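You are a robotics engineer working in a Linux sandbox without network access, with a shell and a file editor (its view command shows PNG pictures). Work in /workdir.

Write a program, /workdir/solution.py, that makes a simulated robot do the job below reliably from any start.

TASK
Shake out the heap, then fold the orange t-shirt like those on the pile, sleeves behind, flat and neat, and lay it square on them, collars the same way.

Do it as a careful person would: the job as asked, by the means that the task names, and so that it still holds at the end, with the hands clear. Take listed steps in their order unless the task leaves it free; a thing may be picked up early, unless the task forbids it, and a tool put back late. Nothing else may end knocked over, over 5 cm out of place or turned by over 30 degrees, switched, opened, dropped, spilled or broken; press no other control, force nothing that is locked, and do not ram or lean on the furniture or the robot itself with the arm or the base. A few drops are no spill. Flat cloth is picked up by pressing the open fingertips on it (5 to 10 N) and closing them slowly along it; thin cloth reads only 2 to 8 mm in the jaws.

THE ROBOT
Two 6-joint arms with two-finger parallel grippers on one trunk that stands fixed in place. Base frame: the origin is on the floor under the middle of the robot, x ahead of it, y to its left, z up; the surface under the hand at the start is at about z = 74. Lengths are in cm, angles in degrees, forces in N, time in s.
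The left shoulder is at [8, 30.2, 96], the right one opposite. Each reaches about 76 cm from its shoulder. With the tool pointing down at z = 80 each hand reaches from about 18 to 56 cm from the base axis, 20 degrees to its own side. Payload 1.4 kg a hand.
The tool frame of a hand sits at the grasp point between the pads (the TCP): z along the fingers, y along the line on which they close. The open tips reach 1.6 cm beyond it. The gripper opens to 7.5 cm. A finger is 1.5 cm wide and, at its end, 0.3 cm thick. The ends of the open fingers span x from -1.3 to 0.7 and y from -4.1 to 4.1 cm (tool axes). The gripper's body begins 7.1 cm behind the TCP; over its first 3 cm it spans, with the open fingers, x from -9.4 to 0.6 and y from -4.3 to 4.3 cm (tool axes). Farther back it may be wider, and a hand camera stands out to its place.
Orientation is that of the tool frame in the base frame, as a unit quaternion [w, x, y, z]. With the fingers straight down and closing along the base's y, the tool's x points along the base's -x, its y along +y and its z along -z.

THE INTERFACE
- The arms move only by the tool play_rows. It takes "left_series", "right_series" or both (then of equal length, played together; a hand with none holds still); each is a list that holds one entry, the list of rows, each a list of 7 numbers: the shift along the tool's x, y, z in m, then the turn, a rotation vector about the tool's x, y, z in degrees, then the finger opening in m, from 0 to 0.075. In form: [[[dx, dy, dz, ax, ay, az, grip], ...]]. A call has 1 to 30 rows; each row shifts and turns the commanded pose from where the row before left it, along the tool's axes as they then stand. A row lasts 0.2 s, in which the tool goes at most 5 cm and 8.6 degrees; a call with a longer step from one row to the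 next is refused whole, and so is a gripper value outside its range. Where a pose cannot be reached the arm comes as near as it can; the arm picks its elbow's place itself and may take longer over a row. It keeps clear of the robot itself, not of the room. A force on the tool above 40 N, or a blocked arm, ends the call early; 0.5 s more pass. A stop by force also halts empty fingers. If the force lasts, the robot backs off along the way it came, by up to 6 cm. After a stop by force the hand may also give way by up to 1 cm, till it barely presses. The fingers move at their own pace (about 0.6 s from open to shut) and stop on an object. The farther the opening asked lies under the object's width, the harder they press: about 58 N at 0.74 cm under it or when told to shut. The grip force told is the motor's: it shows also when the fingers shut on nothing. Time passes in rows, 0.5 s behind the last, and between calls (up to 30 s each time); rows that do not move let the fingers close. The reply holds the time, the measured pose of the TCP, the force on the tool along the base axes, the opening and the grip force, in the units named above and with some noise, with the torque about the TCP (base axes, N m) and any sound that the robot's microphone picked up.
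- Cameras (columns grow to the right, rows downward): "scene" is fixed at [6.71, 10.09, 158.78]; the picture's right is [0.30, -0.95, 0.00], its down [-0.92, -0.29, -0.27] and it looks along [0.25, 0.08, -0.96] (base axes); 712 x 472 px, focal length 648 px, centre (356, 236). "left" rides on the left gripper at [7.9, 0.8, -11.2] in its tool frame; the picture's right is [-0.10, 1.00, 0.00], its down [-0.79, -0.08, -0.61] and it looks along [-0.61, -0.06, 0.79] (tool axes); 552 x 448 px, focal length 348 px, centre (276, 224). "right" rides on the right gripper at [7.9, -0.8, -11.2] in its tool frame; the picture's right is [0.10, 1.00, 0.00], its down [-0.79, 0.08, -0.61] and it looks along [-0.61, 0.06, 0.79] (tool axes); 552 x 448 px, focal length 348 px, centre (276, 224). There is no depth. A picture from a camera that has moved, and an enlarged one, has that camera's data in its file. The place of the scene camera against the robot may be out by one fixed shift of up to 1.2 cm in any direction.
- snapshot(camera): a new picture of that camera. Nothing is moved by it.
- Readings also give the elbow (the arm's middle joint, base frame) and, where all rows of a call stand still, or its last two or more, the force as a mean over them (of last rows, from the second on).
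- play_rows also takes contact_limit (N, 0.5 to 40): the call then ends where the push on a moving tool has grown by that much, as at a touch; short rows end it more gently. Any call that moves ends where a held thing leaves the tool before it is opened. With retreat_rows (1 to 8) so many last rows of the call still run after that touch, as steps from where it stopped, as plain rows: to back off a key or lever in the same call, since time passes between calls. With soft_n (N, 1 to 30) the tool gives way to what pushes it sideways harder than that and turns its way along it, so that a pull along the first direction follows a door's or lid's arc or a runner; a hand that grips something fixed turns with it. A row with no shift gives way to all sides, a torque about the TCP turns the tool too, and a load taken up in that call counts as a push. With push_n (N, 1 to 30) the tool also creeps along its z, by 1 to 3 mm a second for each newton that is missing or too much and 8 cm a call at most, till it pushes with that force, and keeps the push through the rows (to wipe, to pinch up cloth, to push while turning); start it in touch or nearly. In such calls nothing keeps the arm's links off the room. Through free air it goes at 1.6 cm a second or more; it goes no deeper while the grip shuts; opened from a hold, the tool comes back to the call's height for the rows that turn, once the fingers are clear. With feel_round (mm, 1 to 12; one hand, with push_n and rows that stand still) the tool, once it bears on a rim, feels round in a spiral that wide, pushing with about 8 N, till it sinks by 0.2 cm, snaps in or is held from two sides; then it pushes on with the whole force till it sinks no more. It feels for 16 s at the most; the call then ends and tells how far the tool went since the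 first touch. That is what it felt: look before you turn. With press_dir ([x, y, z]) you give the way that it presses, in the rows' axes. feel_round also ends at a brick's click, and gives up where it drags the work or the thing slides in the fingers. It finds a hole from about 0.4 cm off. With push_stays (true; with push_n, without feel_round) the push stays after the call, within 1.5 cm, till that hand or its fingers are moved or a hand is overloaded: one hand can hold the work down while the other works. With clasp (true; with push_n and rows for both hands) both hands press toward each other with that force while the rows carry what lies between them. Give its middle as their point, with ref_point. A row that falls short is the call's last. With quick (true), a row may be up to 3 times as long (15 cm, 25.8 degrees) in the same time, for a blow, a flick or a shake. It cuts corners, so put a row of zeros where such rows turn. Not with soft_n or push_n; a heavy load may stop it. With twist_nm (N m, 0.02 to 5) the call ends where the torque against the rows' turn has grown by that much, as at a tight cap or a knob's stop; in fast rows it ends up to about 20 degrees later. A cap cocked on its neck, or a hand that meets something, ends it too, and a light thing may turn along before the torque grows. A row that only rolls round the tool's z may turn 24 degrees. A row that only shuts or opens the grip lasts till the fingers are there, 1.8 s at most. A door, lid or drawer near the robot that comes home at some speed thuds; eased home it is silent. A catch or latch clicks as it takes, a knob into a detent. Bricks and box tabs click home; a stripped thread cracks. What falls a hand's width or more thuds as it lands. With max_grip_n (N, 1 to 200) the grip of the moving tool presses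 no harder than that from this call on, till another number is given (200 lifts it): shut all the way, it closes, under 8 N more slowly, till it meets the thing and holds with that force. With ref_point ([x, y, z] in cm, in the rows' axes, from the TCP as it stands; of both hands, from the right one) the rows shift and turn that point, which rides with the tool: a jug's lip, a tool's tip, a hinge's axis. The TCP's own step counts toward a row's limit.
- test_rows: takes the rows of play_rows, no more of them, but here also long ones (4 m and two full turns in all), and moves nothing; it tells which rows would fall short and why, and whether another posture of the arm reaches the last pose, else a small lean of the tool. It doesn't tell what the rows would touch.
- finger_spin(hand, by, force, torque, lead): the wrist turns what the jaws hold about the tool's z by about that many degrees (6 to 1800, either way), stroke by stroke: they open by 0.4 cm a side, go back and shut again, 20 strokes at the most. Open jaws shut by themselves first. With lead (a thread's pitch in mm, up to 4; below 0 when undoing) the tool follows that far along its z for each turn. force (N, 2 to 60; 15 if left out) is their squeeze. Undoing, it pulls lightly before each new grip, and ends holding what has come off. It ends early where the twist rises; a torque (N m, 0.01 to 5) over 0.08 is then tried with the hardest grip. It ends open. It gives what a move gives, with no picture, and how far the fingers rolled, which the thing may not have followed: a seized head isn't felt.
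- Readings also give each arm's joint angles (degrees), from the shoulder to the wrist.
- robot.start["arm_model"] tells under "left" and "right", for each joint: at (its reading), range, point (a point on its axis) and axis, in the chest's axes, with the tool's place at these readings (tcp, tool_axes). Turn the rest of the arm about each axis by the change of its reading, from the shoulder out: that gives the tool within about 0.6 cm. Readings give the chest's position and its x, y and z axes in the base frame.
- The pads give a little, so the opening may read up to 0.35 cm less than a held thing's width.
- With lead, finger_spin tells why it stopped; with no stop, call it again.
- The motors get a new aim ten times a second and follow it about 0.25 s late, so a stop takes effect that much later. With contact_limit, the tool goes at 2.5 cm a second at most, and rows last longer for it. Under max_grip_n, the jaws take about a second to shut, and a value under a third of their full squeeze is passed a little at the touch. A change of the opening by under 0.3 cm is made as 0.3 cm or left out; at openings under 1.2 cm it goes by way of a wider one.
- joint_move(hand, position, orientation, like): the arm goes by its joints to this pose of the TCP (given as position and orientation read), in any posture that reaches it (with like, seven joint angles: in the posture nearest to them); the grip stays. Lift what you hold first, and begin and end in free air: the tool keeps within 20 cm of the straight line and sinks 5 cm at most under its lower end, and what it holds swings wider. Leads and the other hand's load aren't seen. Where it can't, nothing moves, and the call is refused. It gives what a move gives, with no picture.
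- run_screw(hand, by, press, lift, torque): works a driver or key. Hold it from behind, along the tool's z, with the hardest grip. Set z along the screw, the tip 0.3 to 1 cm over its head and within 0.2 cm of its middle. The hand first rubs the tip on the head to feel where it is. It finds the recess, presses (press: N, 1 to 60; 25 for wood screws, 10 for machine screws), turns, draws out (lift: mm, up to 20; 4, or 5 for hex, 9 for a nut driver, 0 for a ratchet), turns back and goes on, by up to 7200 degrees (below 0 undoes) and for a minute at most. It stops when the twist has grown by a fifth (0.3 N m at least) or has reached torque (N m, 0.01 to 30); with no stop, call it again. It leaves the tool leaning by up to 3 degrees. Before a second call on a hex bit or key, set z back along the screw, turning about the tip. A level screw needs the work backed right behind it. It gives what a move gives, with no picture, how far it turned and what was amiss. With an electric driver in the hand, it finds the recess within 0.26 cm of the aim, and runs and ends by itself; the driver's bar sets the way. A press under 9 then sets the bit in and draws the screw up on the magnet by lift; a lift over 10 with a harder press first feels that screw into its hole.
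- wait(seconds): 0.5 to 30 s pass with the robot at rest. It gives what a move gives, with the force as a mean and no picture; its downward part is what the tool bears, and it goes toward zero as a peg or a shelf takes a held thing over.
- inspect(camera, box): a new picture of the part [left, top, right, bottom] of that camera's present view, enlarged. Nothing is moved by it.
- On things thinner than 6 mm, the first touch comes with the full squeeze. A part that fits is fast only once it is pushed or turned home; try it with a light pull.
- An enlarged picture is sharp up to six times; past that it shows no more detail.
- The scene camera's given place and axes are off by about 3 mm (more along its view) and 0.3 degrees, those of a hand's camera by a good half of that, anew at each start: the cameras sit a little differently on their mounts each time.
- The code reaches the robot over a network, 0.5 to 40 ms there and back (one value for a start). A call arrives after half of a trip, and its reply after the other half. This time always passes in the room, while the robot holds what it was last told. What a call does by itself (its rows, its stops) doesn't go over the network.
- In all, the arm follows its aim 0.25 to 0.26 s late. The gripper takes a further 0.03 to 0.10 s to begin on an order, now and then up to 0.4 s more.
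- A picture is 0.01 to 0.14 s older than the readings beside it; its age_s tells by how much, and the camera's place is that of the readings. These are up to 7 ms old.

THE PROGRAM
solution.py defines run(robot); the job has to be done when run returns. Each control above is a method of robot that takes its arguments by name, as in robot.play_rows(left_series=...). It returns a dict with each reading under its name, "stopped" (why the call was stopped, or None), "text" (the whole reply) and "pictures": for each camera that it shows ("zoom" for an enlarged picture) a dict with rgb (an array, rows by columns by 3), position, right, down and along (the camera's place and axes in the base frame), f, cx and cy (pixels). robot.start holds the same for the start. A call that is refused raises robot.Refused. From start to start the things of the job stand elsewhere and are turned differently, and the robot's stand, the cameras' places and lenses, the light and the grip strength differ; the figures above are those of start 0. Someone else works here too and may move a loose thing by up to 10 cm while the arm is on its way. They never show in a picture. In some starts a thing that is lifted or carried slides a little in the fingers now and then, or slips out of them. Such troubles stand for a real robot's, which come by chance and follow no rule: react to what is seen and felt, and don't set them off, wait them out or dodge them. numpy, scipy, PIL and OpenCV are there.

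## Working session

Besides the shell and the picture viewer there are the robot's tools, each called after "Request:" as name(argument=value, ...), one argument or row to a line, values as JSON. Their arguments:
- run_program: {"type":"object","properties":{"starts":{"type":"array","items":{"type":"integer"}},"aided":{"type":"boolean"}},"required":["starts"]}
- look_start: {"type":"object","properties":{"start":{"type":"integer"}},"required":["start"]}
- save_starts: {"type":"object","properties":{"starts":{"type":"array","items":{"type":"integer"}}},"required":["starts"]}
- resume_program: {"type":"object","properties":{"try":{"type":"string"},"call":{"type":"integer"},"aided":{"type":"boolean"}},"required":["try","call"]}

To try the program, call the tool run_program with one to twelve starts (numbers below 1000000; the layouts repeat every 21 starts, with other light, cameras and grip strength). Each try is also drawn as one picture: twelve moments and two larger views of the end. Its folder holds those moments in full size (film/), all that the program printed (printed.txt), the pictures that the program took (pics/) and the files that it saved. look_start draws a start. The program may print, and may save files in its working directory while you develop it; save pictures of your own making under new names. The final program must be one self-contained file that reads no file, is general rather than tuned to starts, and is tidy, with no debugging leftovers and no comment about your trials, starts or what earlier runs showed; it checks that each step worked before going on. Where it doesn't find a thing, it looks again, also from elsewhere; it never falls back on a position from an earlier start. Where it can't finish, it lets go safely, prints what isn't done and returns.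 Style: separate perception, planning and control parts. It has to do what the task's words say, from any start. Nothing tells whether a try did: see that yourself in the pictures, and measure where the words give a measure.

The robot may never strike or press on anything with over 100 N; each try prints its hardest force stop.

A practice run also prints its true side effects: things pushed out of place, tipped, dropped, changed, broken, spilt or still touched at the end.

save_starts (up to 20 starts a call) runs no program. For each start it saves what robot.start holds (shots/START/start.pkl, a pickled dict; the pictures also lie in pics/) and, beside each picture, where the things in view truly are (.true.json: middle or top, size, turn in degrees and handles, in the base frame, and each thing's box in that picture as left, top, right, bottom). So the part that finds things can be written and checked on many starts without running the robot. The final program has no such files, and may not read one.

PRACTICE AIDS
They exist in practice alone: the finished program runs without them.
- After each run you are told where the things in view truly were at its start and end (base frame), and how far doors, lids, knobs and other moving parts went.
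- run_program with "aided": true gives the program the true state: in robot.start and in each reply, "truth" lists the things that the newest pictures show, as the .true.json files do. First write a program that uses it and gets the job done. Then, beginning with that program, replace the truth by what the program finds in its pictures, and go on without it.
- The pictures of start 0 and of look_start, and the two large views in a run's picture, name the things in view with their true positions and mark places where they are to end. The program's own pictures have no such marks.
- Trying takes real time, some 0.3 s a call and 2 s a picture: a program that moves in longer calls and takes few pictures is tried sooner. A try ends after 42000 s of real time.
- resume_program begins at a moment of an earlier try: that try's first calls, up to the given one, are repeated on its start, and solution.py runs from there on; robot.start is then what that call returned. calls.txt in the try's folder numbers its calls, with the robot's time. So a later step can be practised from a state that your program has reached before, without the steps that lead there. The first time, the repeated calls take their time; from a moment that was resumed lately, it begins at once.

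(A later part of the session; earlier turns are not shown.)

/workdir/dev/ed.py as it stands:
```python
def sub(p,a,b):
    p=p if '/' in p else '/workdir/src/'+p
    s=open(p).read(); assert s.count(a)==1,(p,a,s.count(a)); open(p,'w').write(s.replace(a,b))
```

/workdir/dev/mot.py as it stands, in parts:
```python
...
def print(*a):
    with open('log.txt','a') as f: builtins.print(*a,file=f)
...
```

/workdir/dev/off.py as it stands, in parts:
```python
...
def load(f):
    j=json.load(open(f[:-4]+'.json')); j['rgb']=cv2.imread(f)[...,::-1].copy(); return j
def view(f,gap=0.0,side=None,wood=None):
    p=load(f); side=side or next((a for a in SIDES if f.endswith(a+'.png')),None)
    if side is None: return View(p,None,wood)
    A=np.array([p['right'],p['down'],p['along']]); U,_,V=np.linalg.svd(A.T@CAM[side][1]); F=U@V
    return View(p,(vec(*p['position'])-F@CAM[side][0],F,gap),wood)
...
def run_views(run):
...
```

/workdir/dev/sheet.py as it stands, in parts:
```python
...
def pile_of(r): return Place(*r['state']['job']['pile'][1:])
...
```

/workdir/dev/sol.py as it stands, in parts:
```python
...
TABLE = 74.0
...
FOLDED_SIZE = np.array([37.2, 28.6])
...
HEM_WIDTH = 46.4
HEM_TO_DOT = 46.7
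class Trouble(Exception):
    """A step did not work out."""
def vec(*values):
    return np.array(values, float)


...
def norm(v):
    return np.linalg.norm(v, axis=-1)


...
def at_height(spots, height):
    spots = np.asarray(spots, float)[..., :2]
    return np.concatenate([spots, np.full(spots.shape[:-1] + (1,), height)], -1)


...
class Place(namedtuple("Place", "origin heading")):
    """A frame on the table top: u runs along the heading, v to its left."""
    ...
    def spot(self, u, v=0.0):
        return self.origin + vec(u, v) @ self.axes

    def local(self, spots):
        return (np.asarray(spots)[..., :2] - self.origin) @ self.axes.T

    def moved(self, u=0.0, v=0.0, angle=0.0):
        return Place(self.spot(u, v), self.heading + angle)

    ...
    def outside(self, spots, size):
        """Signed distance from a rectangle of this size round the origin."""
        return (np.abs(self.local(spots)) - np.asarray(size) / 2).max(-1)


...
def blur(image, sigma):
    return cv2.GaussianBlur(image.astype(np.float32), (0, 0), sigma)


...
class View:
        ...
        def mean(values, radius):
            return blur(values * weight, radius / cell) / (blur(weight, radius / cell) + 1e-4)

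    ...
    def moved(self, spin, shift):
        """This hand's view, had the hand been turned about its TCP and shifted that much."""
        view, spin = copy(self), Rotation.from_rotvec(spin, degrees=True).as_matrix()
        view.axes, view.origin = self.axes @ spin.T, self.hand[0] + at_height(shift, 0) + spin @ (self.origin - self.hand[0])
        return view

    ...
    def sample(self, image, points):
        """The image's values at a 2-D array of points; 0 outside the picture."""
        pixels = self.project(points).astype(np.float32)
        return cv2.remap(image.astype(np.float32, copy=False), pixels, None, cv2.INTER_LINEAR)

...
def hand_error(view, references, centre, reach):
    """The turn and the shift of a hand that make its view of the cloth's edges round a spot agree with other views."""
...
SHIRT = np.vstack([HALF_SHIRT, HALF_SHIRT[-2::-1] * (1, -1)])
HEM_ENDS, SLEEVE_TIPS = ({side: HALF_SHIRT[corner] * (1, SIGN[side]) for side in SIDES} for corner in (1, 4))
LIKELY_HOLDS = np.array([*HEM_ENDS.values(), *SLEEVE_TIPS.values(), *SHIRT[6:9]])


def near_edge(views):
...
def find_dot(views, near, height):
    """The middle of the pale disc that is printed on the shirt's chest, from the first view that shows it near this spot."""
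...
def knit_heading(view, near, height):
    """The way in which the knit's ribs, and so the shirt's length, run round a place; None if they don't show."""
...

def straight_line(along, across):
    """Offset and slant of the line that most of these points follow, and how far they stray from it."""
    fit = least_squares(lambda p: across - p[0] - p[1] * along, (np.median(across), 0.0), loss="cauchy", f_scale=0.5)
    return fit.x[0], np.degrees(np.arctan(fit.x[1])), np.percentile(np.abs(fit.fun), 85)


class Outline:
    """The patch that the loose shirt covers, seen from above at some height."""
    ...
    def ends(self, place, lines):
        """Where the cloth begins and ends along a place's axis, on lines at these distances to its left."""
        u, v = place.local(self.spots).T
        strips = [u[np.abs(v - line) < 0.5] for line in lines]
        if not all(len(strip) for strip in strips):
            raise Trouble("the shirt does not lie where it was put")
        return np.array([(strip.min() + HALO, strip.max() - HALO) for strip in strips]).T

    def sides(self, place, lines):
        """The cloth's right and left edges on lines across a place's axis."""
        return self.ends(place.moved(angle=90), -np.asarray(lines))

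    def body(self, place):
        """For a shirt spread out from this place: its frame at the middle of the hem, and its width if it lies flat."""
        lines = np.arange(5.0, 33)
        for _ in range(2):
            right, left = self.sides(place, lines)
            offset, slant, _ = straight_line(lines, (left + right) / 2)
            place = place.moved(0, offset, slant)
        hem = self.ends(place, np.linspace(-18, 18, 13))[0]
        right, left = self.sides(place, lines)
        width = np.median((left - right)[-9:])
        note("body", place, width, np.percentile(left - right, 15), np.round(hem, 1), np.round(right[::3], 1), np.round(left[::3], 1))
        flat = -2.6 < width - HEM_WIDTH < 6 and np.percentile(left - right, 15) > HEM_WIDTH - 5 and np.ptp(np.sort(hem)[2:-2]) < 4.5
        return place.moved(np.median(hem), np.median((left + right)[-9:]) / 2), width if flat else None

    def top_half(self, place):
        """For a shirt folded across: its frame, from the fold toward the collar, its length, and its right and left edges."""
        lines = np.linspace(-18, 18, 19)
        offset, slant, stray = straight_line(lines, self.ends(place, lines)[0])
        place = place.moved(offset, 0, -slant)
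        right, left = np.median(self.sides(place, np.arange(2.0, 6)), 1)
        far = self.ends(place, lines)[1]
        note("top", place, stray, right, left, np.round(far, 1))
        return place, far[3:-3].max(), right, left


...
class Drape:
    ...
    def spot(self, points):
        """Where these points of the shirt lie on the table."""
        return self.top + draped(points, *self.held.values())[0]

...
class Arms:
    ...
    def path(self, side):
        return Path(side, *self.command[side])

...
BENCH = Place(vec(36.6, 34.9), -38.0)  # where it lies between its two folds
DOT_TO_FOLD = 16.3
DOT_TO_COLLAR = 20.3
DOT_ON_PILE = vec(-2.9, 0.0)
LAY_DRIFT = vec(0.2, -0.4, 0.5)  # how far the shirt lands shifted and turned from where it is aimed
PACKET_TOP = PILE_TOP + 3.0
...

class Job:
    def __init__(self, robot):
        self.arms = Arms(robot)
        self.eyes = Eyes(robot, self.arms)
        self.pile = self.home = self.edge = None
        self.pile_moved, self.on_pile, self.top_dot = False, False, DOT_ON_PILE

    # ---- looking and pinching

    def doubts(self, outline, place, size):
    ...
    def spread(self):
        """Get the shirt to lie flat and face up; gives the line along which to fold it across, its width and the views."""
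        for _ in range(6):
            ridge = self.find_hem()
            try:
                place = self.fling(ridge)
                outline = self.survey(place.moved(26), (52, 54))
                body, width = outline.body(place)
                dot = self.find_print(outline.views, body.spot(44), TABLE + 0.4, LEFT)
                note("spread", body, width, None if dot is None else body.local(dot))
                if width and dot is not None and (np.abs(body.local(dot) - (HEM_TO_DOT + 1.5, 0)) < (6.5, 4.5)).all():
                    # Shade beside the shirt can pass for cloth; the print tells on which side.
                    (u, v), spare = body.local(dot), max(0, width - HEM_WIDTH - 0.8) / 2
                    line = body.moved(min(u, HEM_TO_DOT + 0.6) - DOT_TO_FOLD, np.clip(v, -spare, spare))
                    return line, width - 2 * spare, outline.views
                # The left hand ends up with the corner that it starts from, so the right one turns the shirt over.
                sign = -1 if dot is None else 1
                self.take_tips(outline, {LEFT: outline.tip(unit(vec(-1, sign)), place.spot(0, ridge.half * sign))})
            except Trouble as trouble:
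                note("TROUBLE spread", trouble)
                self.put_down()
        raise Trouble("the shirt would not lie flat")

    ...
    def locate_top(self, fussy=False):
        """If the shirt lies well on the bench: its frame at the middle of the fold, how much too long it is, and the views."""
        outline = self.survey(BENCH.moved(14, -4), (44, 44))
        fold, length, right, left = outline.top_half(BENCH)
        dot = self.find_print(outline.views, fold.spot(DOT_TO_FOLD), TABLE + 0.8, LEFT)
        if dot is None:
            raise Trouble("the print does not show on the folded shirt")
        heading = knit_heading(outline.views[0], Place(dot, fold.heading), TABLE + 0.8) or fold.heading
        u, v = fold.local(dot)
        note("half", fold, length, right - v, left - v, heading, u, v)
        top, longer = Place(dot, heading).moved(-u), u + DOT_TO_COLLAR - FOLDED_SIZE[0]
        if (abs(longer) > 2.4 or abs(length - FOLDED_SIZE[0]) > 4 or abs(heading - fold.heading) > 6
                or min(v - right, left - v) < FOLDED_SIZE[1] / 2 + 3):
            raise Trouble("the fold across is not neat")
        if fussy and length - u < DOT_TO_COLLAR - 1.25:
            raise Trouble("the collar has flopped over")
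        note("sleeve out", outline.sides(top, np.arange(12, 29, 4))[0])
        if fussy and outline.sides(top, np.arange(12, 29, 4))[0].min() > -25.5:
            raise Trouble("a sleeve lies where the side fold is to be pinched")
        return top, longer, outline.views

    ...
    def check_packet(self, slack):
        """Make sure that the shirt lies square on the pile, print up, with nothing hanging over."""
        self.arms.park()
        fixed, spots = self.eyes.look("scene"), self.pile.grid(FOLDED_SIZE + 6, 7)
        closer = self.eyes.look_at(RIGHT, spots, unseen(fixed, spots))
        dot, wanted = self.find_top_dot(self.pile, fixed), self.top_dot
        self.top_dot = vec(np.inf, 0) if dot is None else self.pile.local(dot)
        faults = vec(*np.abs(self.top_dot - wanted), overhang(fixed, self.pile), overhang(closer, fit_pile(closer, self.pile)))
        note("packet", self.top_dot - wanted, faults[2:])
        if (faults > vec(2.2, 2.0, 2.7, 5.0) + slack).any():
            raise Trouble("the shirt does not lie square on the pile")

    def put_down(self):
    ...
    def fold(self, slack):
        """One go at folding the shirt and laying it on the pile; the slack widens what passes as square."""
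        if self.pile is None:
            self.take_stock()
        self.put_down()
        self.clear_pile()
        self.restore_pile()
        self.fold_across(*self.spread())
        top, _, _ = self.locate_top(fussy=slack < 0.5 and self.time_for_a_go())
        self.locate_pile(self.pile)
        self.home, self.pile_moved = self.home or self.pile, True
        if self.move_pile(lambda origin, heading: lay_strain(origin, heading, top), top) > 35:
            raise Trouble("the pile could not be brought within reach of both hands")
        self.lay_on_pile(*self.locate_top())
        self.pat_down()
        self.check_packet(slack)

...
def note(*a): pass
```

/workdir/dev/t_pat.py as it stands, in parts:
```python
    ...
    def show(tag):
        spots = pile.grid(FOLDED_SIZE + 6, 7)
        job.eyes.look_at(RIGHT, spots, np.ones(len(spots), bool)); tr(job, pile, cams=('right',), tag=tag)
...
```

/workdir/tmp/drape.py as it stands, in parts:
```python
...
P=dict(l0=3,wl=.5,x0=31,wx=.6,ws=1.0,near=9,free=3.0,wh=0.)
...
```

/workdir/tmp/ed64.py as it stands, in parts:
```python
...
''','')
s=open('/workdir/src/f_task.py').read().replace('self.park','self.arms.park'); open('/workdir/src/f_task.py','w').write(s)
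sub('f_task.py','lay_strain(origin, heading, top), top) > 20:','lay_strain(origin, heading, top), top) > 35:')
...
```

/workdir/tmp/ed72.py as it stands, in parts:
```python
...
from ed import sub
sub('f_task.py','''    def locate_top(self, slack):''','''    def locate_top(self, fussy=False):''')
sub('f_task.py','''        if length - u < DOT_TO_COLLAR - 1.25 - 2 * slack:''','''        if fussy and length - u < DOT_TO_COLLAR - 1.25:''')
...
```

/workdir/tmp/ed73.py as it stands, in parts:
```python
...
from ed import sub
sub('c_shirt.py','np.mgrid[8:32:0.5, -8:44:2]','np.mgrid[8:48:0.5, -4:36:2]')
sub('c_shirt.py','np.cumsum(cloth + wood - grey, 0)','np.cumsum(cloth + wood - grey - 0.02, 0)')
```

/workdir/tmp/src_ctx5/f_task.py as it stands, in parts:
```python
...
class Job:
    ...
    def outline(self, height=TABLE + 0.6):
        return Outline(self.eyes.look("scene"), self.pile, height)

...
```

View /workdir/tmp/m.png

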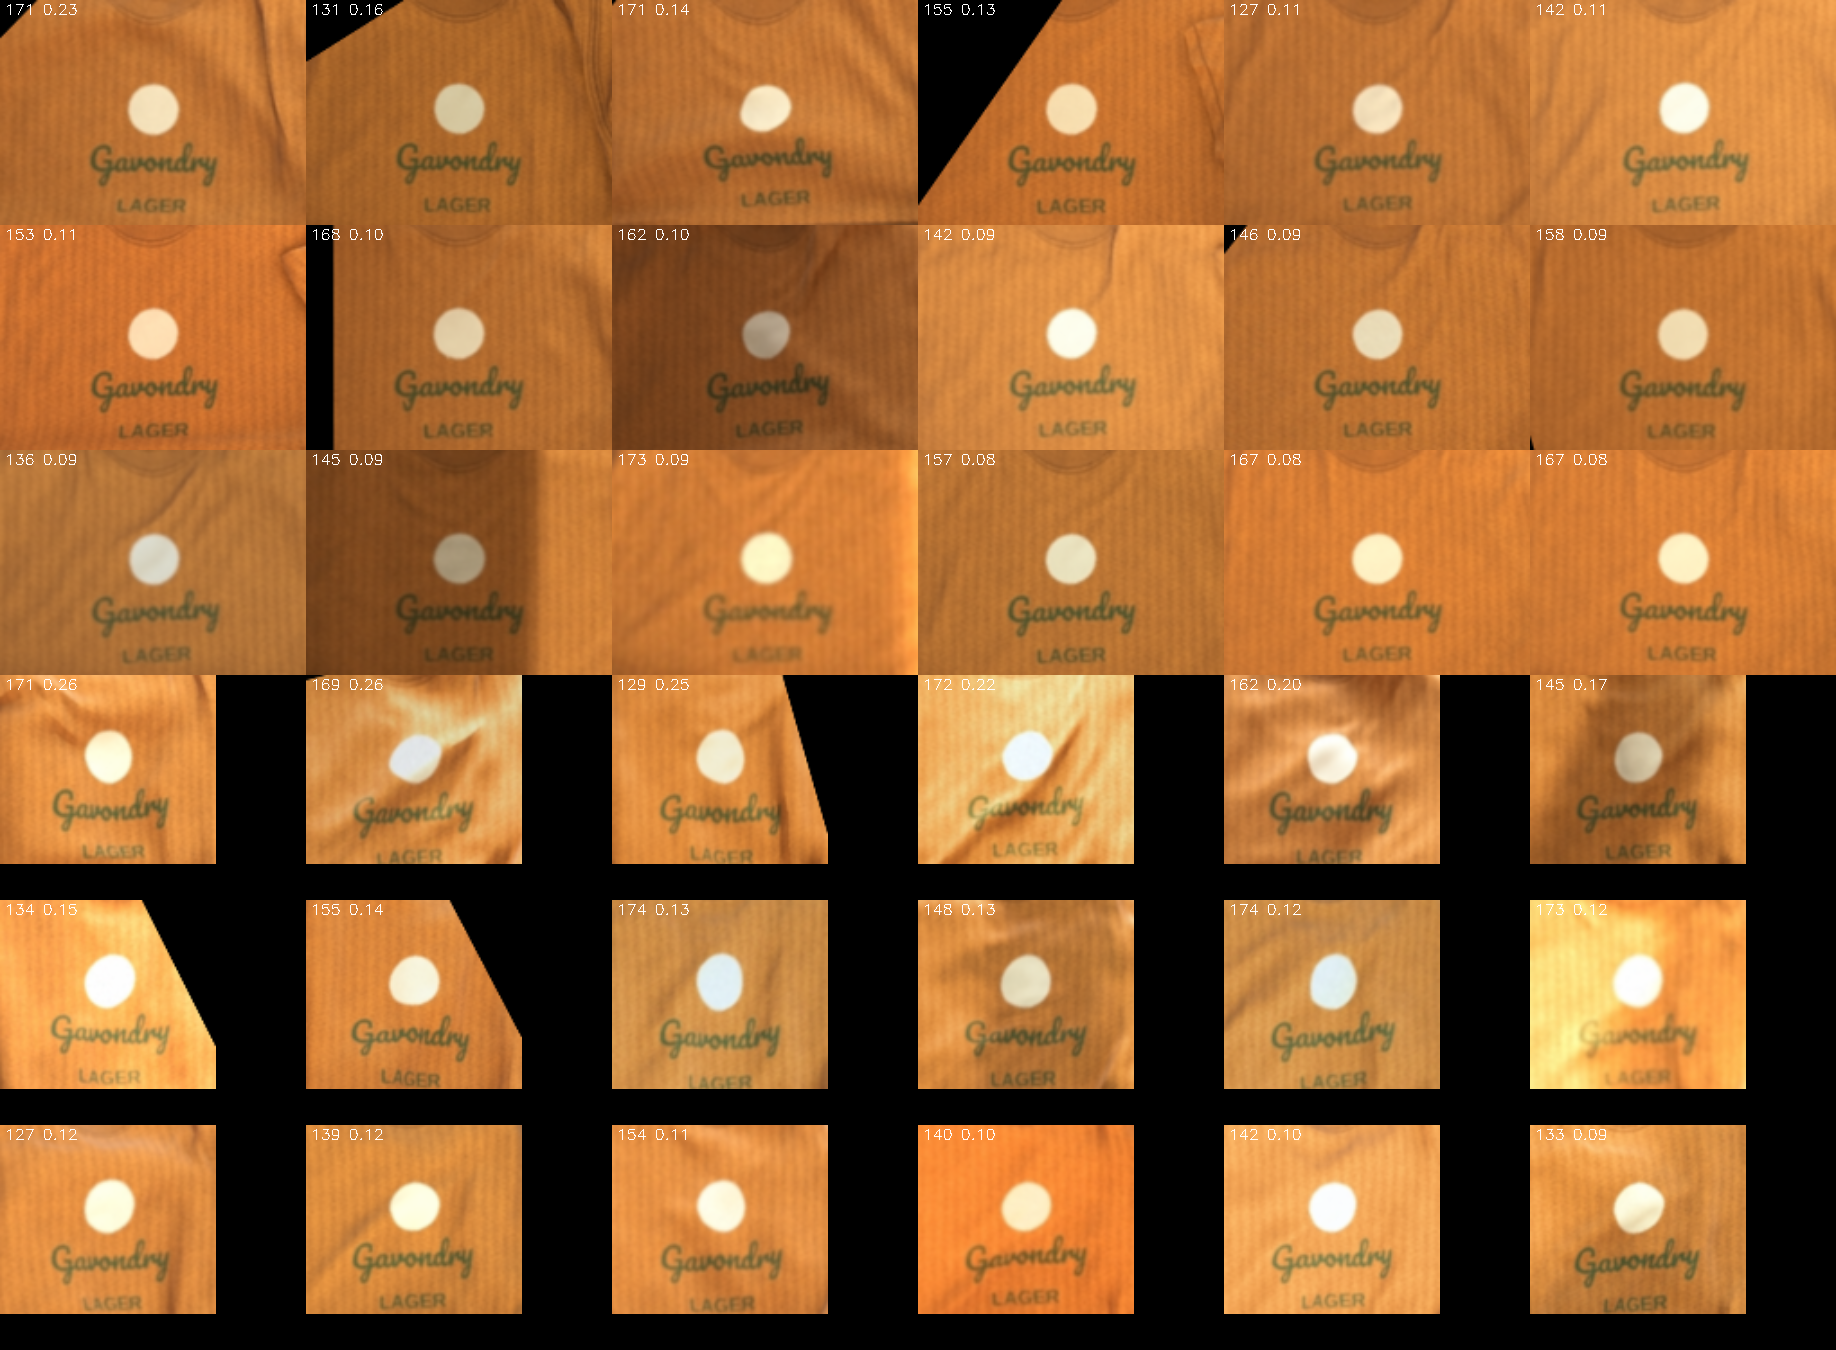

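```bash
cd /workdir; for d in runs/058_* runs/059_* runs/06[012]_*; do grep -E "look_down<find_print|^   spread|^   half|fling" $d/log.txt | awk -v d=${d: -3} '/fling/{h=0;next} /look_down/{h=1;next} /^   spread/{s=$0; hh=h; h=0; p=1; next} p{print hh, d, s, "u", $(NF-1)} {p=0}'; done | python3 -c "
import sys,re,numpy as np
R=[]
for l in sys.stdin:
    n=[float(x) for x in re.findall(r'-?\d+\.?\d*',l)]
    if len(n)==9: R.append(n)
R=np.array(R); np.set_printoptions(suppress=True,precision=1)
for h in (0,1):
    A=R[R[:,0]==h]; line=np.minimum(A[:,6],47.3)-16.3; true=line+A[:,8]; e=A[:,6]-true
    print(h,len(A),'err',e.mean().round(2),e.std().round(2),'true',true.mean().round(2),true.std().round(2),'u',A[:,8].mean().round(2),A[:,8].std().round(2),'fit',np.polyfit(A[:,6]-47,true,1).round(2))
    if h: print(np.c_[A[:,1],A[:,6],A[:,7],true,e])
"; cat src/a_head.py | sed -n 1,200p
```

```text
0 68 err -0.09 1.5 true 47.09 1.35 u 16.68 1.12 fit [ 0.4 47.1]
"""Shake out a heaped t-shirt, fold it like those on the pile and lay it on them.

Lengths are in cm, angles in degrees and forces in N, all in the robot's base frame.
"""
from collections import namedtuple
from contextlib import suppress
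from copy import copy

import cv2
import numpy as np
from scipy import ndimage
from scipy.optimize import least_squares, minimize
from scipy.spatial.transform import Rotation

LEFT, RIGHT = "left", "right"
SIDES = (LEFT, RIGHT)
SIGN = {LEFT: 1.0, RIGHT: -1.0}
OTHER = {LEFT: RIGHT, RIGHT: LEFT}
UP = np.array([0.0, 0.0, 1.0])

TABLE = 74.0
TABLE_LEFT = 50.0  # the table reaches at least this far to the left
BOARD_SIZE = np.array([38.0, 31.0])
BOARD_TOP = 75.0
FOLDED_SIZE = np.array([37.2, 28.6])
PILE_TOP = 78.9
HEM_WIDTH = 46.4
HEM_TO_DOT = 46.7


class Trouble(Exception):
    """A step did not work out."""


def vec(*values):
    return np.array(values, float)


def wrap(angle):
    return (angle + 180) % 360 - 180


def norm(v):
    return np.linalg.norm(v, axis=-1)


def unit(v):
    return v / np.maximum(norm(v), 1e-9)[..., None]


def bearing(v):
    return np.degrees(np.arctan2(v[..., 1], v[..., 0]))


def towards(angle):
    return vec(np.cos(np.radians(angle)), np.sin(np.radians(angle)))


def turned(v, angle):
    return (turn(2, angle)[..., :2, :2] @ v[..., None])[..., 0]


def at_height(spots, height):
    spots = np.asarray(spots, float)[..., :2]
    return np.concatenate([spots, np.full(spots.shape[:-1] + (1,), height)], -1)


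def turn(axis, angle):
    """Rotation matrices about a coordinate axis."""
    a = np.radians(np.asarray(angle, float))
    i, j = (axis + 1) % 3, (axis + 2) % 3
    m = np.zeros(a.shape + (3, 3))
    m[..., axis, axis] = 1
    m[..., i, i] = m[..., j, j] = np.cos(a)
    m[..., j, i], m[..., i, j] = np.sin(a), -np.sin(a)
    return m


def angle_between(a, b):
    return np.degrees(np.arccos(np.clip(((a * b).sum((-1, -2)) - 1) / 2, -1, 1)))


class Place(namedtuple("Place", "origin heading")):
    """A frame on the table top: u runs along the heading, v to its left."""

    @property
    def axes(self):
        return np.stack([towards(self.heading), towards(self.heading + 90)])

    def spot(self, u, v=0.0):
        return self.origin + vec(u, v) @ self.axes

    def local(self, spots):
        return (np.asarray(spots)[..., :2] - self.origin) @ self.axes.T

    def moved(self, u=0.0, v=0.0, angle=0.0):
        return Place(self.spot(u, v), self.heading + angle)

    def grid(self, size, count):
        """Spots all over a rectangle of this size round the origin."""
        parts = np.linspace(-0.5, 0.5, count)
        return np.array([self.spot(u * size[0], v * size[1]) for u in parts for v in parts])

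    def outside(self, spots, size):
        """Signed distance from a rectangle of this size round the origin."""
        return (np.abs(self.local(spots)) - np.asarray(size) / 2).max(-1)<string>:10: RuntimeWarning: Mean of empty slice.
numpy/_core/_methods.py:144: RuntimeWarning: invalid value encountered in scalar divide
  ret = ret.dtype.type(ret / rcount)
numpy/_core/_methods.py:222: RuntimeWarning: Degrees of freedom <= 0 for slice
  ret = _var(a, axis=axis, dtype=dtype, out=out, ddof=ddof,
numpy/_core/_methods.py:180: RuntimeWarning: invalid value encountered in divide
  arrmean = um.true_divide(arrmean, div, out=arrmean,
numpy/_core/_methods.py:214: RuntimeWarning: invalid value encountered in scalar divide
  ret = ret.dtype.type(ret / rcount)
Traceback (most recent call last):
  File "<string>", line 10, in <module>
    print(h,len(A),'err',e.mean().round(2),e.std().round(2),'true',true.mean().round(2),true.std().round(2),'u',A[:,8].mean().round(2),A[:,8].std().round(2),'fit',np.polyfit(A[:,6]-47,true,1).round(2))
                                                                                                                                                                   ~~~~~~~~~~^^^^^^^^^^^^^^^^^^
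TypeError: expected non-empty vector for x
```

```bash
cd /workdir; grep -n -B14 "^   spread (21.7,15.4" runs/062_start171/log.txt | cut -c1-170; grep -c look_down runs/062_start171/log.txt
```

```text
98-#71 [whip<fling<spread] 51s t=117.3 | l [40.  36.4 95.6] e[-0.  -0.5 -0.4] 2d F[ 2 -1  0] g0.43 | r [40.3 -4.2 96.8] e[0.4 0.7 0.8] 4d F[1 0 0] g0.43
99-#72 [carry<fling<spread] 34s t=119.5 | l [23.8 35.8 77.9] e[-0.2 -0.8  0.6] 2d F[ 0 -2  2] g0.43 | r [24.2 -4.7 78.2] e[ 0.2 -0.1  0.9] 1d F[ 0 -1  2] g0.43
100-#73 [let_go<fling<spread] 17s t=120.9 | l [23.7 36.3 84.4] e[ 0.9  0.1 -0.2] 2d F[ 0 -1 -1] g3.04 | r [23.8 -5.3 84.1] e[ 0.5  0.2 -0.5] 1d F[ 0 -1 -1] g3.0
101-#74 [travel<park<survey] 4s t=123.0 | l [ 18.5  53.2 100. ] e[0.3 0.2 0.1] 2d F[-2 -4 -2] g4.52 | r [ 18.1 -53.5  99.2] e[-0.1 -0.6 -0.8] 2d F[-1  0 -3] g4.52
102-#75 see scene
103-#76 [travel<look_at<survey] 3s t=125.8 | l [ 47.   36.7 109.4] e[-0.4 -0.2  0.4] 3d F[-5 -2 -3] g0.0
104-#77 see left
105-   aligned left [-0.9  0.7  1.7] [-0.1 -0.5]
106-#78 [travel<look_at<survey] 3s t=129.2 | r [ 50.2 -17.5 108.8] e[-1.1 -0.  -0.2] 3d F[-5 -1 -4] g0.0
107-#79 see right
108-   aligned right [ 2.6 -5.7  1.4] [0.7 0. ]
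109-   body (22.5,15.2,-0.2) 46.4 44.91 [-1.6 -1.4 -1.4 -1.2 -0.4 -0.7 -0.7 -0.7 -0.7 -1.  -1.  -0.8 -0.8] [-20.9 -22.1 -22.6 -22.9 -22.9 -23.1 -23.1 -23.1 -23.1 -23.1] [
110-   dot 1.05 [66.7 15.7 74.4]
111-   dot 1.07 [68.7 14.7 74.4]
112:   spread (21.7,15.4,-0.2) 46.4 [47.2 -0.4]
1
```

```bash
cd /workdir; cat > tmp/sp5.py <<'E'
import sys,re; sys.path.insert(0,'/workdir/dev')
from off import *
import sol
A=pickle.load(open('/workdir/tmp/sp1.pkl','rb')); out=[]
for a in A:
    R=run_views(a[0]); k=[k for k,r in enumerate(R) if r['call']==a[1]][0]; v=R[k]['load']()
    j=k+1; who=[]
    while 'spread' in R[j]['who'] or 'survey' in R[j]['who'] or 'find_print' in R[j]['who']: who.append(R[j]['camera'][0]+('d' if 'look_down' in R[j]['who'] else '')); j+=1
    got=[]; sol.note=lambda *x:got.append(x)
    d=find_dot([v],vec(66,16),74.4); true=min(a[4][0],47.3)-16.3+a[6][5]
    out.append((d is None,a[4][0],true))
    if d is None: print(a[0][-3:],a[4],'true %.1f err %.1f'%(true,a[4][0]-true),who,got[0][1:])
O=np.array(out)
for h in (0,1):
    B=O[O[:,0]==h]; print(h,len(B),(B[:,1]-B[:,2]).mean(),(B[:,1]-B[:,2]).std(),B[:,2].mean(),B[:,2].std(),np.polyfit(B[:,1]-47,B[:,2],1).round(2).tolist())
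E
python3 tmp/sp5.py | sed 's/np.float..//g;s/array//g'
```

```text
126 [47.4  0.7] true 46.2 err 1.2 ['l', 'r'] ((0.0299263), ([56.5, 10.5, 74.4]))
127 [47.2  0.2] true 48.3 err -1.1 ['l', 'r'] ((1.0904813), ([69. , 16.5, 74.4]))
128 [46.7 -0.4] true 46.0 err 0.8 ['l', 'r'] ((0.23202562), ([67.5, 14. , 74.4]))
131 [47.7 -3.5] true 49.1 err -1.4 ['l', 'r'] ((0.11114836), ([60. , 24.5, 74.4]))
133 [47.1  0. ] true 47.5 err -0.4 ['l', 'r'] ((0.06771231), ([64.5, 16. , 74.4]))
134 [45.8 -0.9] true 46.4 err -0.6 ['s', 'l', 'r'] ((0.034699917), ([58.5, 10. , 74.4]))
135 [47.3  1.6] true 46.7 err 0.6 ['s', 'l', 'r'] ((0.020197392), ([55.5, 19. , 74.4]))
139 [51.2  0.4] true 47.1 err 4.1 ['l', 'r'] ((0.97929525), ([67.5, 17. , 74.4]))
141 [49.3  0.4] true 48.0 err 1.3 ['l', 'l', 'r'] ((1.0011568), ([68. , 16. , 74.4]))
150 [48.7 -1.7] true 47.2 err 1.5 ['l', 'r'] ((-0.0), ([50. ,  0. , 74.4]))
151 [48.7  0.2] true 47.3 err 1.4 ['l', 'r'] ((1.1075006), ([67. , 15.5, 74.4]))
153 [50.3 -0.1] true 45.8 err 4.5 ['l', 'r'] ((0.81558514), ([68. , 15. , 74.4]))
155 [47.3 -2.7] true 48.7 err -1.4 ['l', 'r'] ((0.02078867), ([55.5, 13.5, 74.4]))
157 [47.9 -0.3] true 47.9 err -0.0 ['s', 'l', 'r'] ((1.1214628), ([70. , 15. , 74.4]))
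163 [46.2 -0.4] true 46.2 err 0.0 ['l', 'r'] ((0.06530595), ([58. , 14.5, 74.4]))
165 [45.1 -1.8] true 45.3 err -0.2 ['l', 'r'] ((0.035490036), ([60. , 14. , 74.4]))
169 [46.7  0. ] true 47.5 err -0.8 ['l', 'r'] ((0.70009756), ([67. , 16. , 74.4]))
171 [47.2 -0.4] true 43.9 err 3.3 ['l', 'r'] ((1.0810456), ([66.5, 16. , 74.4]))
171 [49.3 -1.3] true 47.4 err 1.9 ['l', 'r'] ((0.87507486), ([68. ,  9.5, 74.4]))
0 39 -0.6938461538461524 0.8356346133930745 47.26307692307692 1.4043470128655449 [1.2, 47.78]
1 19 0.7678947368421073 1.7021737772234178 46.97421052631579 1.234535138548211 [0.19, 46.83]
```

```bash
cd /workdir; cat > tmp/ed74.py <<'E'
import sys; sys.path.insert(0,'/workdir/dev')
from ed import sub
sub('c_shirt.py','''def straight_line(along, across):''','''def creasing(view, dot, height, size):
    """How sharply creases show as dark lines on a rectangle of cloth round the disc's place, leaving out the print."""
    offsets = np.stack(np.meshgrid(*(np.arange(-extent / 2, extent / 2, 0.2) for extent in size), indexing="ij"), -1) - (1, 0)
    points, origin = at_height(dot.origin + offsets @ dot.axes, height), Place(vec(0, 0), 0.0)
    plain = (cv2.erode(np.uint8(view.sample(view.free * (1 - view.grey), points) > 0.5), np.ones((15, 15))) > 0) & (norm(offsets) > 5)
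    for distance, box in LETTERING:
        plain &= origin.moved(-distance).outside(offsets, box) > 0
    (uu, uv), (_, vv) = (np.gradient(slope, 0.2) for slope in np.gradient(blur(view.sample(view.shade, points), 2.75), 0.2))
    return np.percentile(((uu + vv) / 2 + np.hypot((uu - vv) / 2, uv))[plain], 98) if plain.mean() > 0.2 else 0.0


def straight_line(along, across):''')
sub('c_shirt.py','''LIKELY_HOLDS = np.array([*HEM_ENDS.values(), *SLEEVE_TIPS.values(), *SHIRT[6:9]])
''','''LIKELY_HOLDS = np.array([*HEM_ENDS.values(), *SLEEVE_TIPS.values(), *SHIRT[6:9]])
LETTERING = [(6.5, (7.2, 18)), (10.7, (5.2, 12))]  # for each line, how far below the disc it is and the room that it takes
''')
sub('c_shirt.py','''its length, and its right and left edges."""''','''its length, and the ends of the fold that show."""''')
sub('c_shirt.py','''        right, left = np.median(self.sides(place, np.arange(2.0, 6)), 1)
        far = self.ends(place, lines)[1]
        note("top", place, stray, right, left, np.round(far, 1))
        return place, far[3:-3].max(), right, left''','''        edges = np.median(self.sides(place, np.arange(2.0, 6)), 1)
        shown = [self.by_table[norm(self.rim - place.spot(3.5, edge)).argmin()] for edge in edges]
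        return place, self.ends(place, lines[3:-3])[1].max(), edges[shown]''')
sub('c_shirt.py','offset, slant, stray = straight_line(lines, self.ends','offset, slant = straight_line(lines, self.ends')
sub('c_shirt.py','offset, slant, _ = straight_line(lines, (left','offset, slant = straight_line(lines, (left')
sub('c_shirt.py','''follow, and how far they stray from it."""''','''follow."""''')
sub('c_shirt.py',''', np.percentile(np.abs(fit.fun), 85)''','')

sub('f_task.py','DOT_TO_FOLD = 16.3','DOT_TO_FOLD = 16.0')
sub('f_task.py','''LAY_DRIFT =''','''CROSS_DRIFT = 0.8  # how far the fold across comes out turned from the line between its pinches
LAY_DRIFT =''')
sub('f_task.py','''                    # Shade beside the shirt can pass for cloth; the print tells on which side.
                    (u, v), spare = body.local(dot), max(0, width - HEM_WIDTH - 0.8) / 2
                    line = body.moved(min(u, HEM_TO_DOT + 0.6) - DOT_TO_FOLD, np.clip(v, -spare, spare))
                    return line, width - 2 * spare, outline.views
''','''                    return *cross_line(body, width, dot, outline.views[0]), outline.views
''')
sub('f_task.py','''class Job:
''','''def cross_line(body, width, dot, fixed_view):
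    """The middle of the line along which a spread shirt is to be folded across, and the shirt's width there."""
    (u, v), height = body.local(dot), TABLE + 0.4
    if find_dot([fixed_view], dot, height) is None:
        u = HEM_TO_DOT - 0.5 + 0.25 * (u - HEM_TO_DOT)  # a hand's view from afar is rougher than measuring from the hem
    # Shade beside the shirt can pass for cloth; the print tells on which side, and the knit how the shirt really runs.
    slant = (knit_heading(fixed_view, body.moved(32), height) or body.heading) - body.heading
    spare = max(0, width - HEM_WIDTH - 0.8) / 2
    offset = np.clip(v - DOT_TO_FOLD * np.radians(slant), -spare, spare)
    return body.moved(min(u, HEM_TO_DOT + 0.6) - DOT_TO_FOLD, offset, np.clip(slant, -8, 8) + CROSS_DRIFT), width - 2 * spare


class Job:
''')
sub('f_task.py','fold, length, right, left = outline.top_half(BENCH)','fold, length, edges = outline.top_half(BENCH)')
s=open('/workdir/src/f_task.py').read()
a=s.index('        note("half", fold'); b=s.index('        return top, longer, outline.views')
s=s[:a]+'''        note("half", fold, length, edges - v, heading, u, v)
        top, longer = Place(dot, heading).moved(-u), u + DOT_TO_COLLAR - FOLDED_SIZE[0]
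        if (abs(longer) > 2.4 or abs(length - FOLDED_SIZE[0]) > 4 or abs(heading - fold.heading) > (4.2 if fussy else 7)
                or (np.abs(edges - v) < FOLDED_SIZE[1] / 2 + 3).any()):
            raise Trouble("the fold across is not neat")
        if fussy and length - u < DOT_TO_COLLAR - 1.25:
            raise Trouble("the collar has flopped over")
        note("sleeve out", outline.sides(top, np.arange(12, 29, 4))[0], 100 * creasing(outline.views[0], top.moved(u), TABLE + 0.8, (25, 34)))
        if fussy and outline.sides(top, np.arange(12, 29, 4))[0].min() > -25.5:
            raise Trouble("a sleeve lies where the side fold is to be pinched")
        if fussy and creasing(outline.views[0], top.moved(u), TABLE + 0.8, (25, 34)) > 0.125:
            raise Trouble("the chest is creased")
'''+s[b:]
open('/workdir/src/f_task.py','w').write(s)
sub('f_task.py','lies square on the pile, print up, with nothing','lies square and smooth on the pile, print up, with nothing')
sub('f_task.py','''        if (faults > vec(2.2, 2.0, 2.7, 5.0) + slack).any():
            raise Trouble("the shirt does not lie square on the pile")
''','''        if (faults > vec(2.2, 2.0, 3.4, 5.0) + slack).any():
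            raise Trouble("the shirt does not lie square on the pile")
        heading = knit_heading(fixed[0], Place(dot, self.pile.heading), PACKET_TOP) or self.pile.heading
        note("creases", 100 * creasing(fixed[0], Place(dot, heading), PACKET_TOP, (21, 24)))
        if creasing(fixed[0], Place(dot, heading), PACKET_TOP, (21, 24)) > 0.19 + 0.2 * slack:
            raise Trouble("the shirt does not lie smooth on the pile")
''')
sub('f_task.py','widens what passes as square','widens what passes as neat')
E
python3 tmp/ed74.py; grep -n "straight_line" src/*.py; python3 build.py
cat > tmp/cr2.py <<'E'
import sys,re; sys.path.insert(0,'/workdir/dev')
from sheet import *
import sol
from multiprocessing import Pool
class J(Job):
    def __init__(s,V,pile): s.V,s.pile=V,pile
    def survey(s,*a): return Outline(s.V,s.pile)
    def find_print(s,views,near,h,side): return find_dot(views,near,h)
def one(d):
    run=d.split('/')[-1]; out=[]
    try: R=run_views(run)
    except Exception: return out
    for k,r in enumerate(R):
        if r['camera']!='scene' or r['zoom']: continue
        if 'survey<locate_top' in r['who'] and 'pile' not in R[k-1]['who'] and 'find_top' not in R[k-1]['who'] and 'find_print' not in R[k-1]['who']:
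            b=[r]; j=k+1
            while j<len(R) and ('survey' in R[j]['who']) and (R[j]['zoom'] or R[j]['camera']!='scene'): b.append(R[j]); j+=1
            V=[]
            for x in b:
                v=x['load']()
                if x['camera']!='scene':
                    if not x['zoom']: err=hand_error(v,V,BENCH.spot(14,-4),34)
                    v=v.moved(*err)
                V.append(v)
            got={}; sol.note=lambda *x:got.__setitem__(x[0],x[1:])
            try: J(V,pile_of(r)).locate_top(True); res='ok'
            except Trouble as t: res=str(t)
            out.append('B %s %s %s %s'%(run[-3:],got.get('half',[0]*3)[2],'%.1f'%got['sleeve out'][1] if 'sleeve out' in got else '',res))
        elif 'check_packet' in r['who']:
            v=r['load'](); P=pile_of(r); dot=find_dot([v],P.spot(-2.9),81.9); by=''
            if dot is None:
                h=[x for x in R[k:k+6] if 'look_down' in x['who']]; by='hand'
                dot=find_dot([h[0]['load']()],P.spot(-2.9),81.9) if h else None
            if dot is None: continue
            out.append('P %s %.2f%s'%(run[-3:],creasing(v,Place(dot,knit_heading(v,Place(dot,P.heading),81.9) or P.heading),81.9,(21,24)),by))
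    return out
cv2.setNumThreads(1)
with Pool(2) as p: A=sum(p.map(one,sorted(glob.glob('/workdir/runs/059_*')+glob.glob('/workdir/runs/06[012]_*'))),[])
for k in 'BP': print('; '.join(a[2:] for a in A if a[0]==k))
E
python3 tmp/cr2.py
```

```text
src/c_shirt.py:75:def straight_line(along, across):
src/c_shirt.py:148:            offset, slant = straight_line(lines, (left + right) / 2)
src/c_shirt.py:160:        offset, slant = straight_line(lines, self.ends(place, lines)[0])
126 [-24.9  23.3] 4.9 ok; 127 [-24.4  23.2] 10.8 ok; 128 [-23.7] 4.7 ok; 129 [-24.5  24.3] 7.1 ok; 130 [-23.7] 5.1 ok; 131 [-23.1  25.5]  the fold across is not neat; 133 [-24.5  23.9] 5.8 ok; 134 [-24.2  24.7] 7.5 ok; 135 [-24.   23.9] 6.4 ok; 136 [-25.3  23.3] 9.0 ok; 139 [-23.3  24.8] 6.3 ok; 140 [-24.1  23.9] 6.2 ok; 141 [-23.5  23.6] 7.0 ok; 142 [-22.6  24.5]  the collar has flopped over; 142 [-24.5  23.5] 10.4 ok; 143 [-23.6] 5.4 ok; 144 [-22.7] 8.2 ok; 145 [-24.7  24.9] 9.0 ok; 146 [-23.1  25. ] 8.5 ok; 147 [-24.5  23.9] 7.3 ok; 147 [-25.3  23.1] 6.3 ok; 148 [-24.5  23.9] 7.2 ok; 149 [-24.6] 4.7 ok; 149 [-25.4] 6.1 ok; 150 [-26.3  17.4] 42.7 the chest is creased; 151 [-24.   23.5] 4.4 ok; 152 [-24.3  24.4] 5.1 ok; 153 [-24.   23.9] 10.2 a sleeve lies where the side fold is to be pinched; 154 [-24.1  24.1] 5.1 ok; 155 [-23.6  24.9] 12.4 a sleeve lies where the side fold is to be pinched; 156 [-23.9] 5.7 ok; 157 [-24.5  23.2] 8.1 ok; 158 [-24.2] 8.6 ok; 160 [-24.2] 5.6 ok; 161 [-24.3  22.9] 7.3 ok; 162 [-23.1  24.4]  the fold across is not neat; 163 [-24.5  24.1] 6.1 ok; 164 [-23.9] 7.2 ok; 165 [-23.5  24.6] 6.4 ok; 166 [-24.] 5.9 ok; 167 [-24.] 6.3 ok; 167 [-24.6] 7.7 ok; 167 [-24.7] 7.9 ok; 167 [-24.4] 5.9 ok; 167 [-23.9] 5.4 ok; 168 [-24.8  23.4] 10.2 ok; 169 [-24.9  23. ] 6.8 ok; 170 [-24.8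  23.8] 6.2 ok; 171 [-22.9  23.5]  the fold across is not neat; 171 [-23.4  22.9] 22.2 the chest is creased; 172 [-24.2  25.6] 5.6 ok; 173 [-25.1  23.9]  the fold across is not neat; 173 [-26.   23.1]  the fold across is not neat; 173 [-26.4  22.5]  the fold across is not neat; 173 [-26.7  22.2]  the fold across is not neat; 173 [-26.3  22.9]  the fold across is not neat; 174 [-24.8  24. ] 6.9 ok; 174 0  the print does not show on the folded shirt
126 0.00hand; 127 0.12; 128 0.07; 129 0.24; 130 0.05; 133 0.09; 134 0.14; 135 0.00hand; 136 0.06; 139 0.12; 140 0.10; 141 0.00hand; 142 0.10; 143 0.08; 144 0.00hand; 145 0.17; 146 0.07; 147 0.06; 147 0.07; 148 0.13; 151 0.00hand; 152 0.07; 154 0.13; 155 0.13; 156 0.00hand; 157 0.07; 158 0.05; 160 0.00hand; 161 0.07; 162 0.21; 163 0.07; 164 0.04; 165 0.06; 166 0.07; 167 0.00hand; 168 0.00hand; 169 0.25; 170 0.00hand; 171 0.26; 172 0.21; 173 0.13; 174 0.12; 174 0.13
```

```bash
cd /workdir; cat > tmp/cr3.py <<'E'
import sys,re; sys.path.insert(0,'/workdir/dev')
from sheet import *
from multiprocessing import Pool
def one(d):
    run=d.split('/')[-1]; out=[]
    try: R=run_views(run)
    except Exception: return out
    for k,r in enumerate(R):
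        if r['camera']!='scene' or r['zoom'] or 'check_packet' not in r['who']: continue
        P=pile_of(r); s=run[-3:]
        for x in [r]+[x for x in R[k+1:k+6] if not x['zoom'] and ('check_packet' in x['who'] or 'look_down' in x['who'])][:2]:
            v=x['load'](); dot=find_dot([v],P.spot(-2.9),81.9)
            s+=' -' if dot is None else ' %.2f'%creasing(v,Place(dot,knit_heading(v,Place(dot,P.heading),81.9) or P.heading),81.9,(21,24))
        out.append(s)
    return out
cv2.setNumThreads(1)
with Pool(2) as p: print('; '.join(sum(p.map(one,sorted(glob.glob('/workdir/runs/059_*')+glob.glob('/workdir/runs/06[012]_*'))),[])))
E
python3 tmp/cr3.py
```

```text
126 - 0.15 0.14; 127 0.12 0.11; 128 0.07 0.08; 129 0.24 -; 130 0.05 -; 133 0.09 -; 134 0.14 -; 135 - - 0.25; 136 0.06 0.10; 139 0.12 0.11; 140 0.10 -; 141 - - 0.09; 142 0.10 0.13; 143 0.08 0.08; 144 - 0.07 0.10; 145 0.17 0.16; 146 0.07 0.09; 147 0.06 0.05; 147 0.07 0.09; 148 0.13 0.14; 151 - - 0.13; 152 0.07 0.10; 154 0.13 0.13; 155 0.13 0.09; 156 - - 0.24; 157 0.07 0.11; 158 0.05 -; 160 - - 0.17; 161 0.07 0.09; 162 0.21 0.21; 163 0.07 -; 164 0.04 0.05; 165 0.06 -; 166 0.07 0.11; 167 - - 0.19; 168 - 0.19 0.35; 169 0.25 -; 170 - - 0.16; 171 0.26 0.20; 172 0.21 0.28; 173 0.13 0.18; 174 0.12 0.08; 174 0.13 0.10
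```

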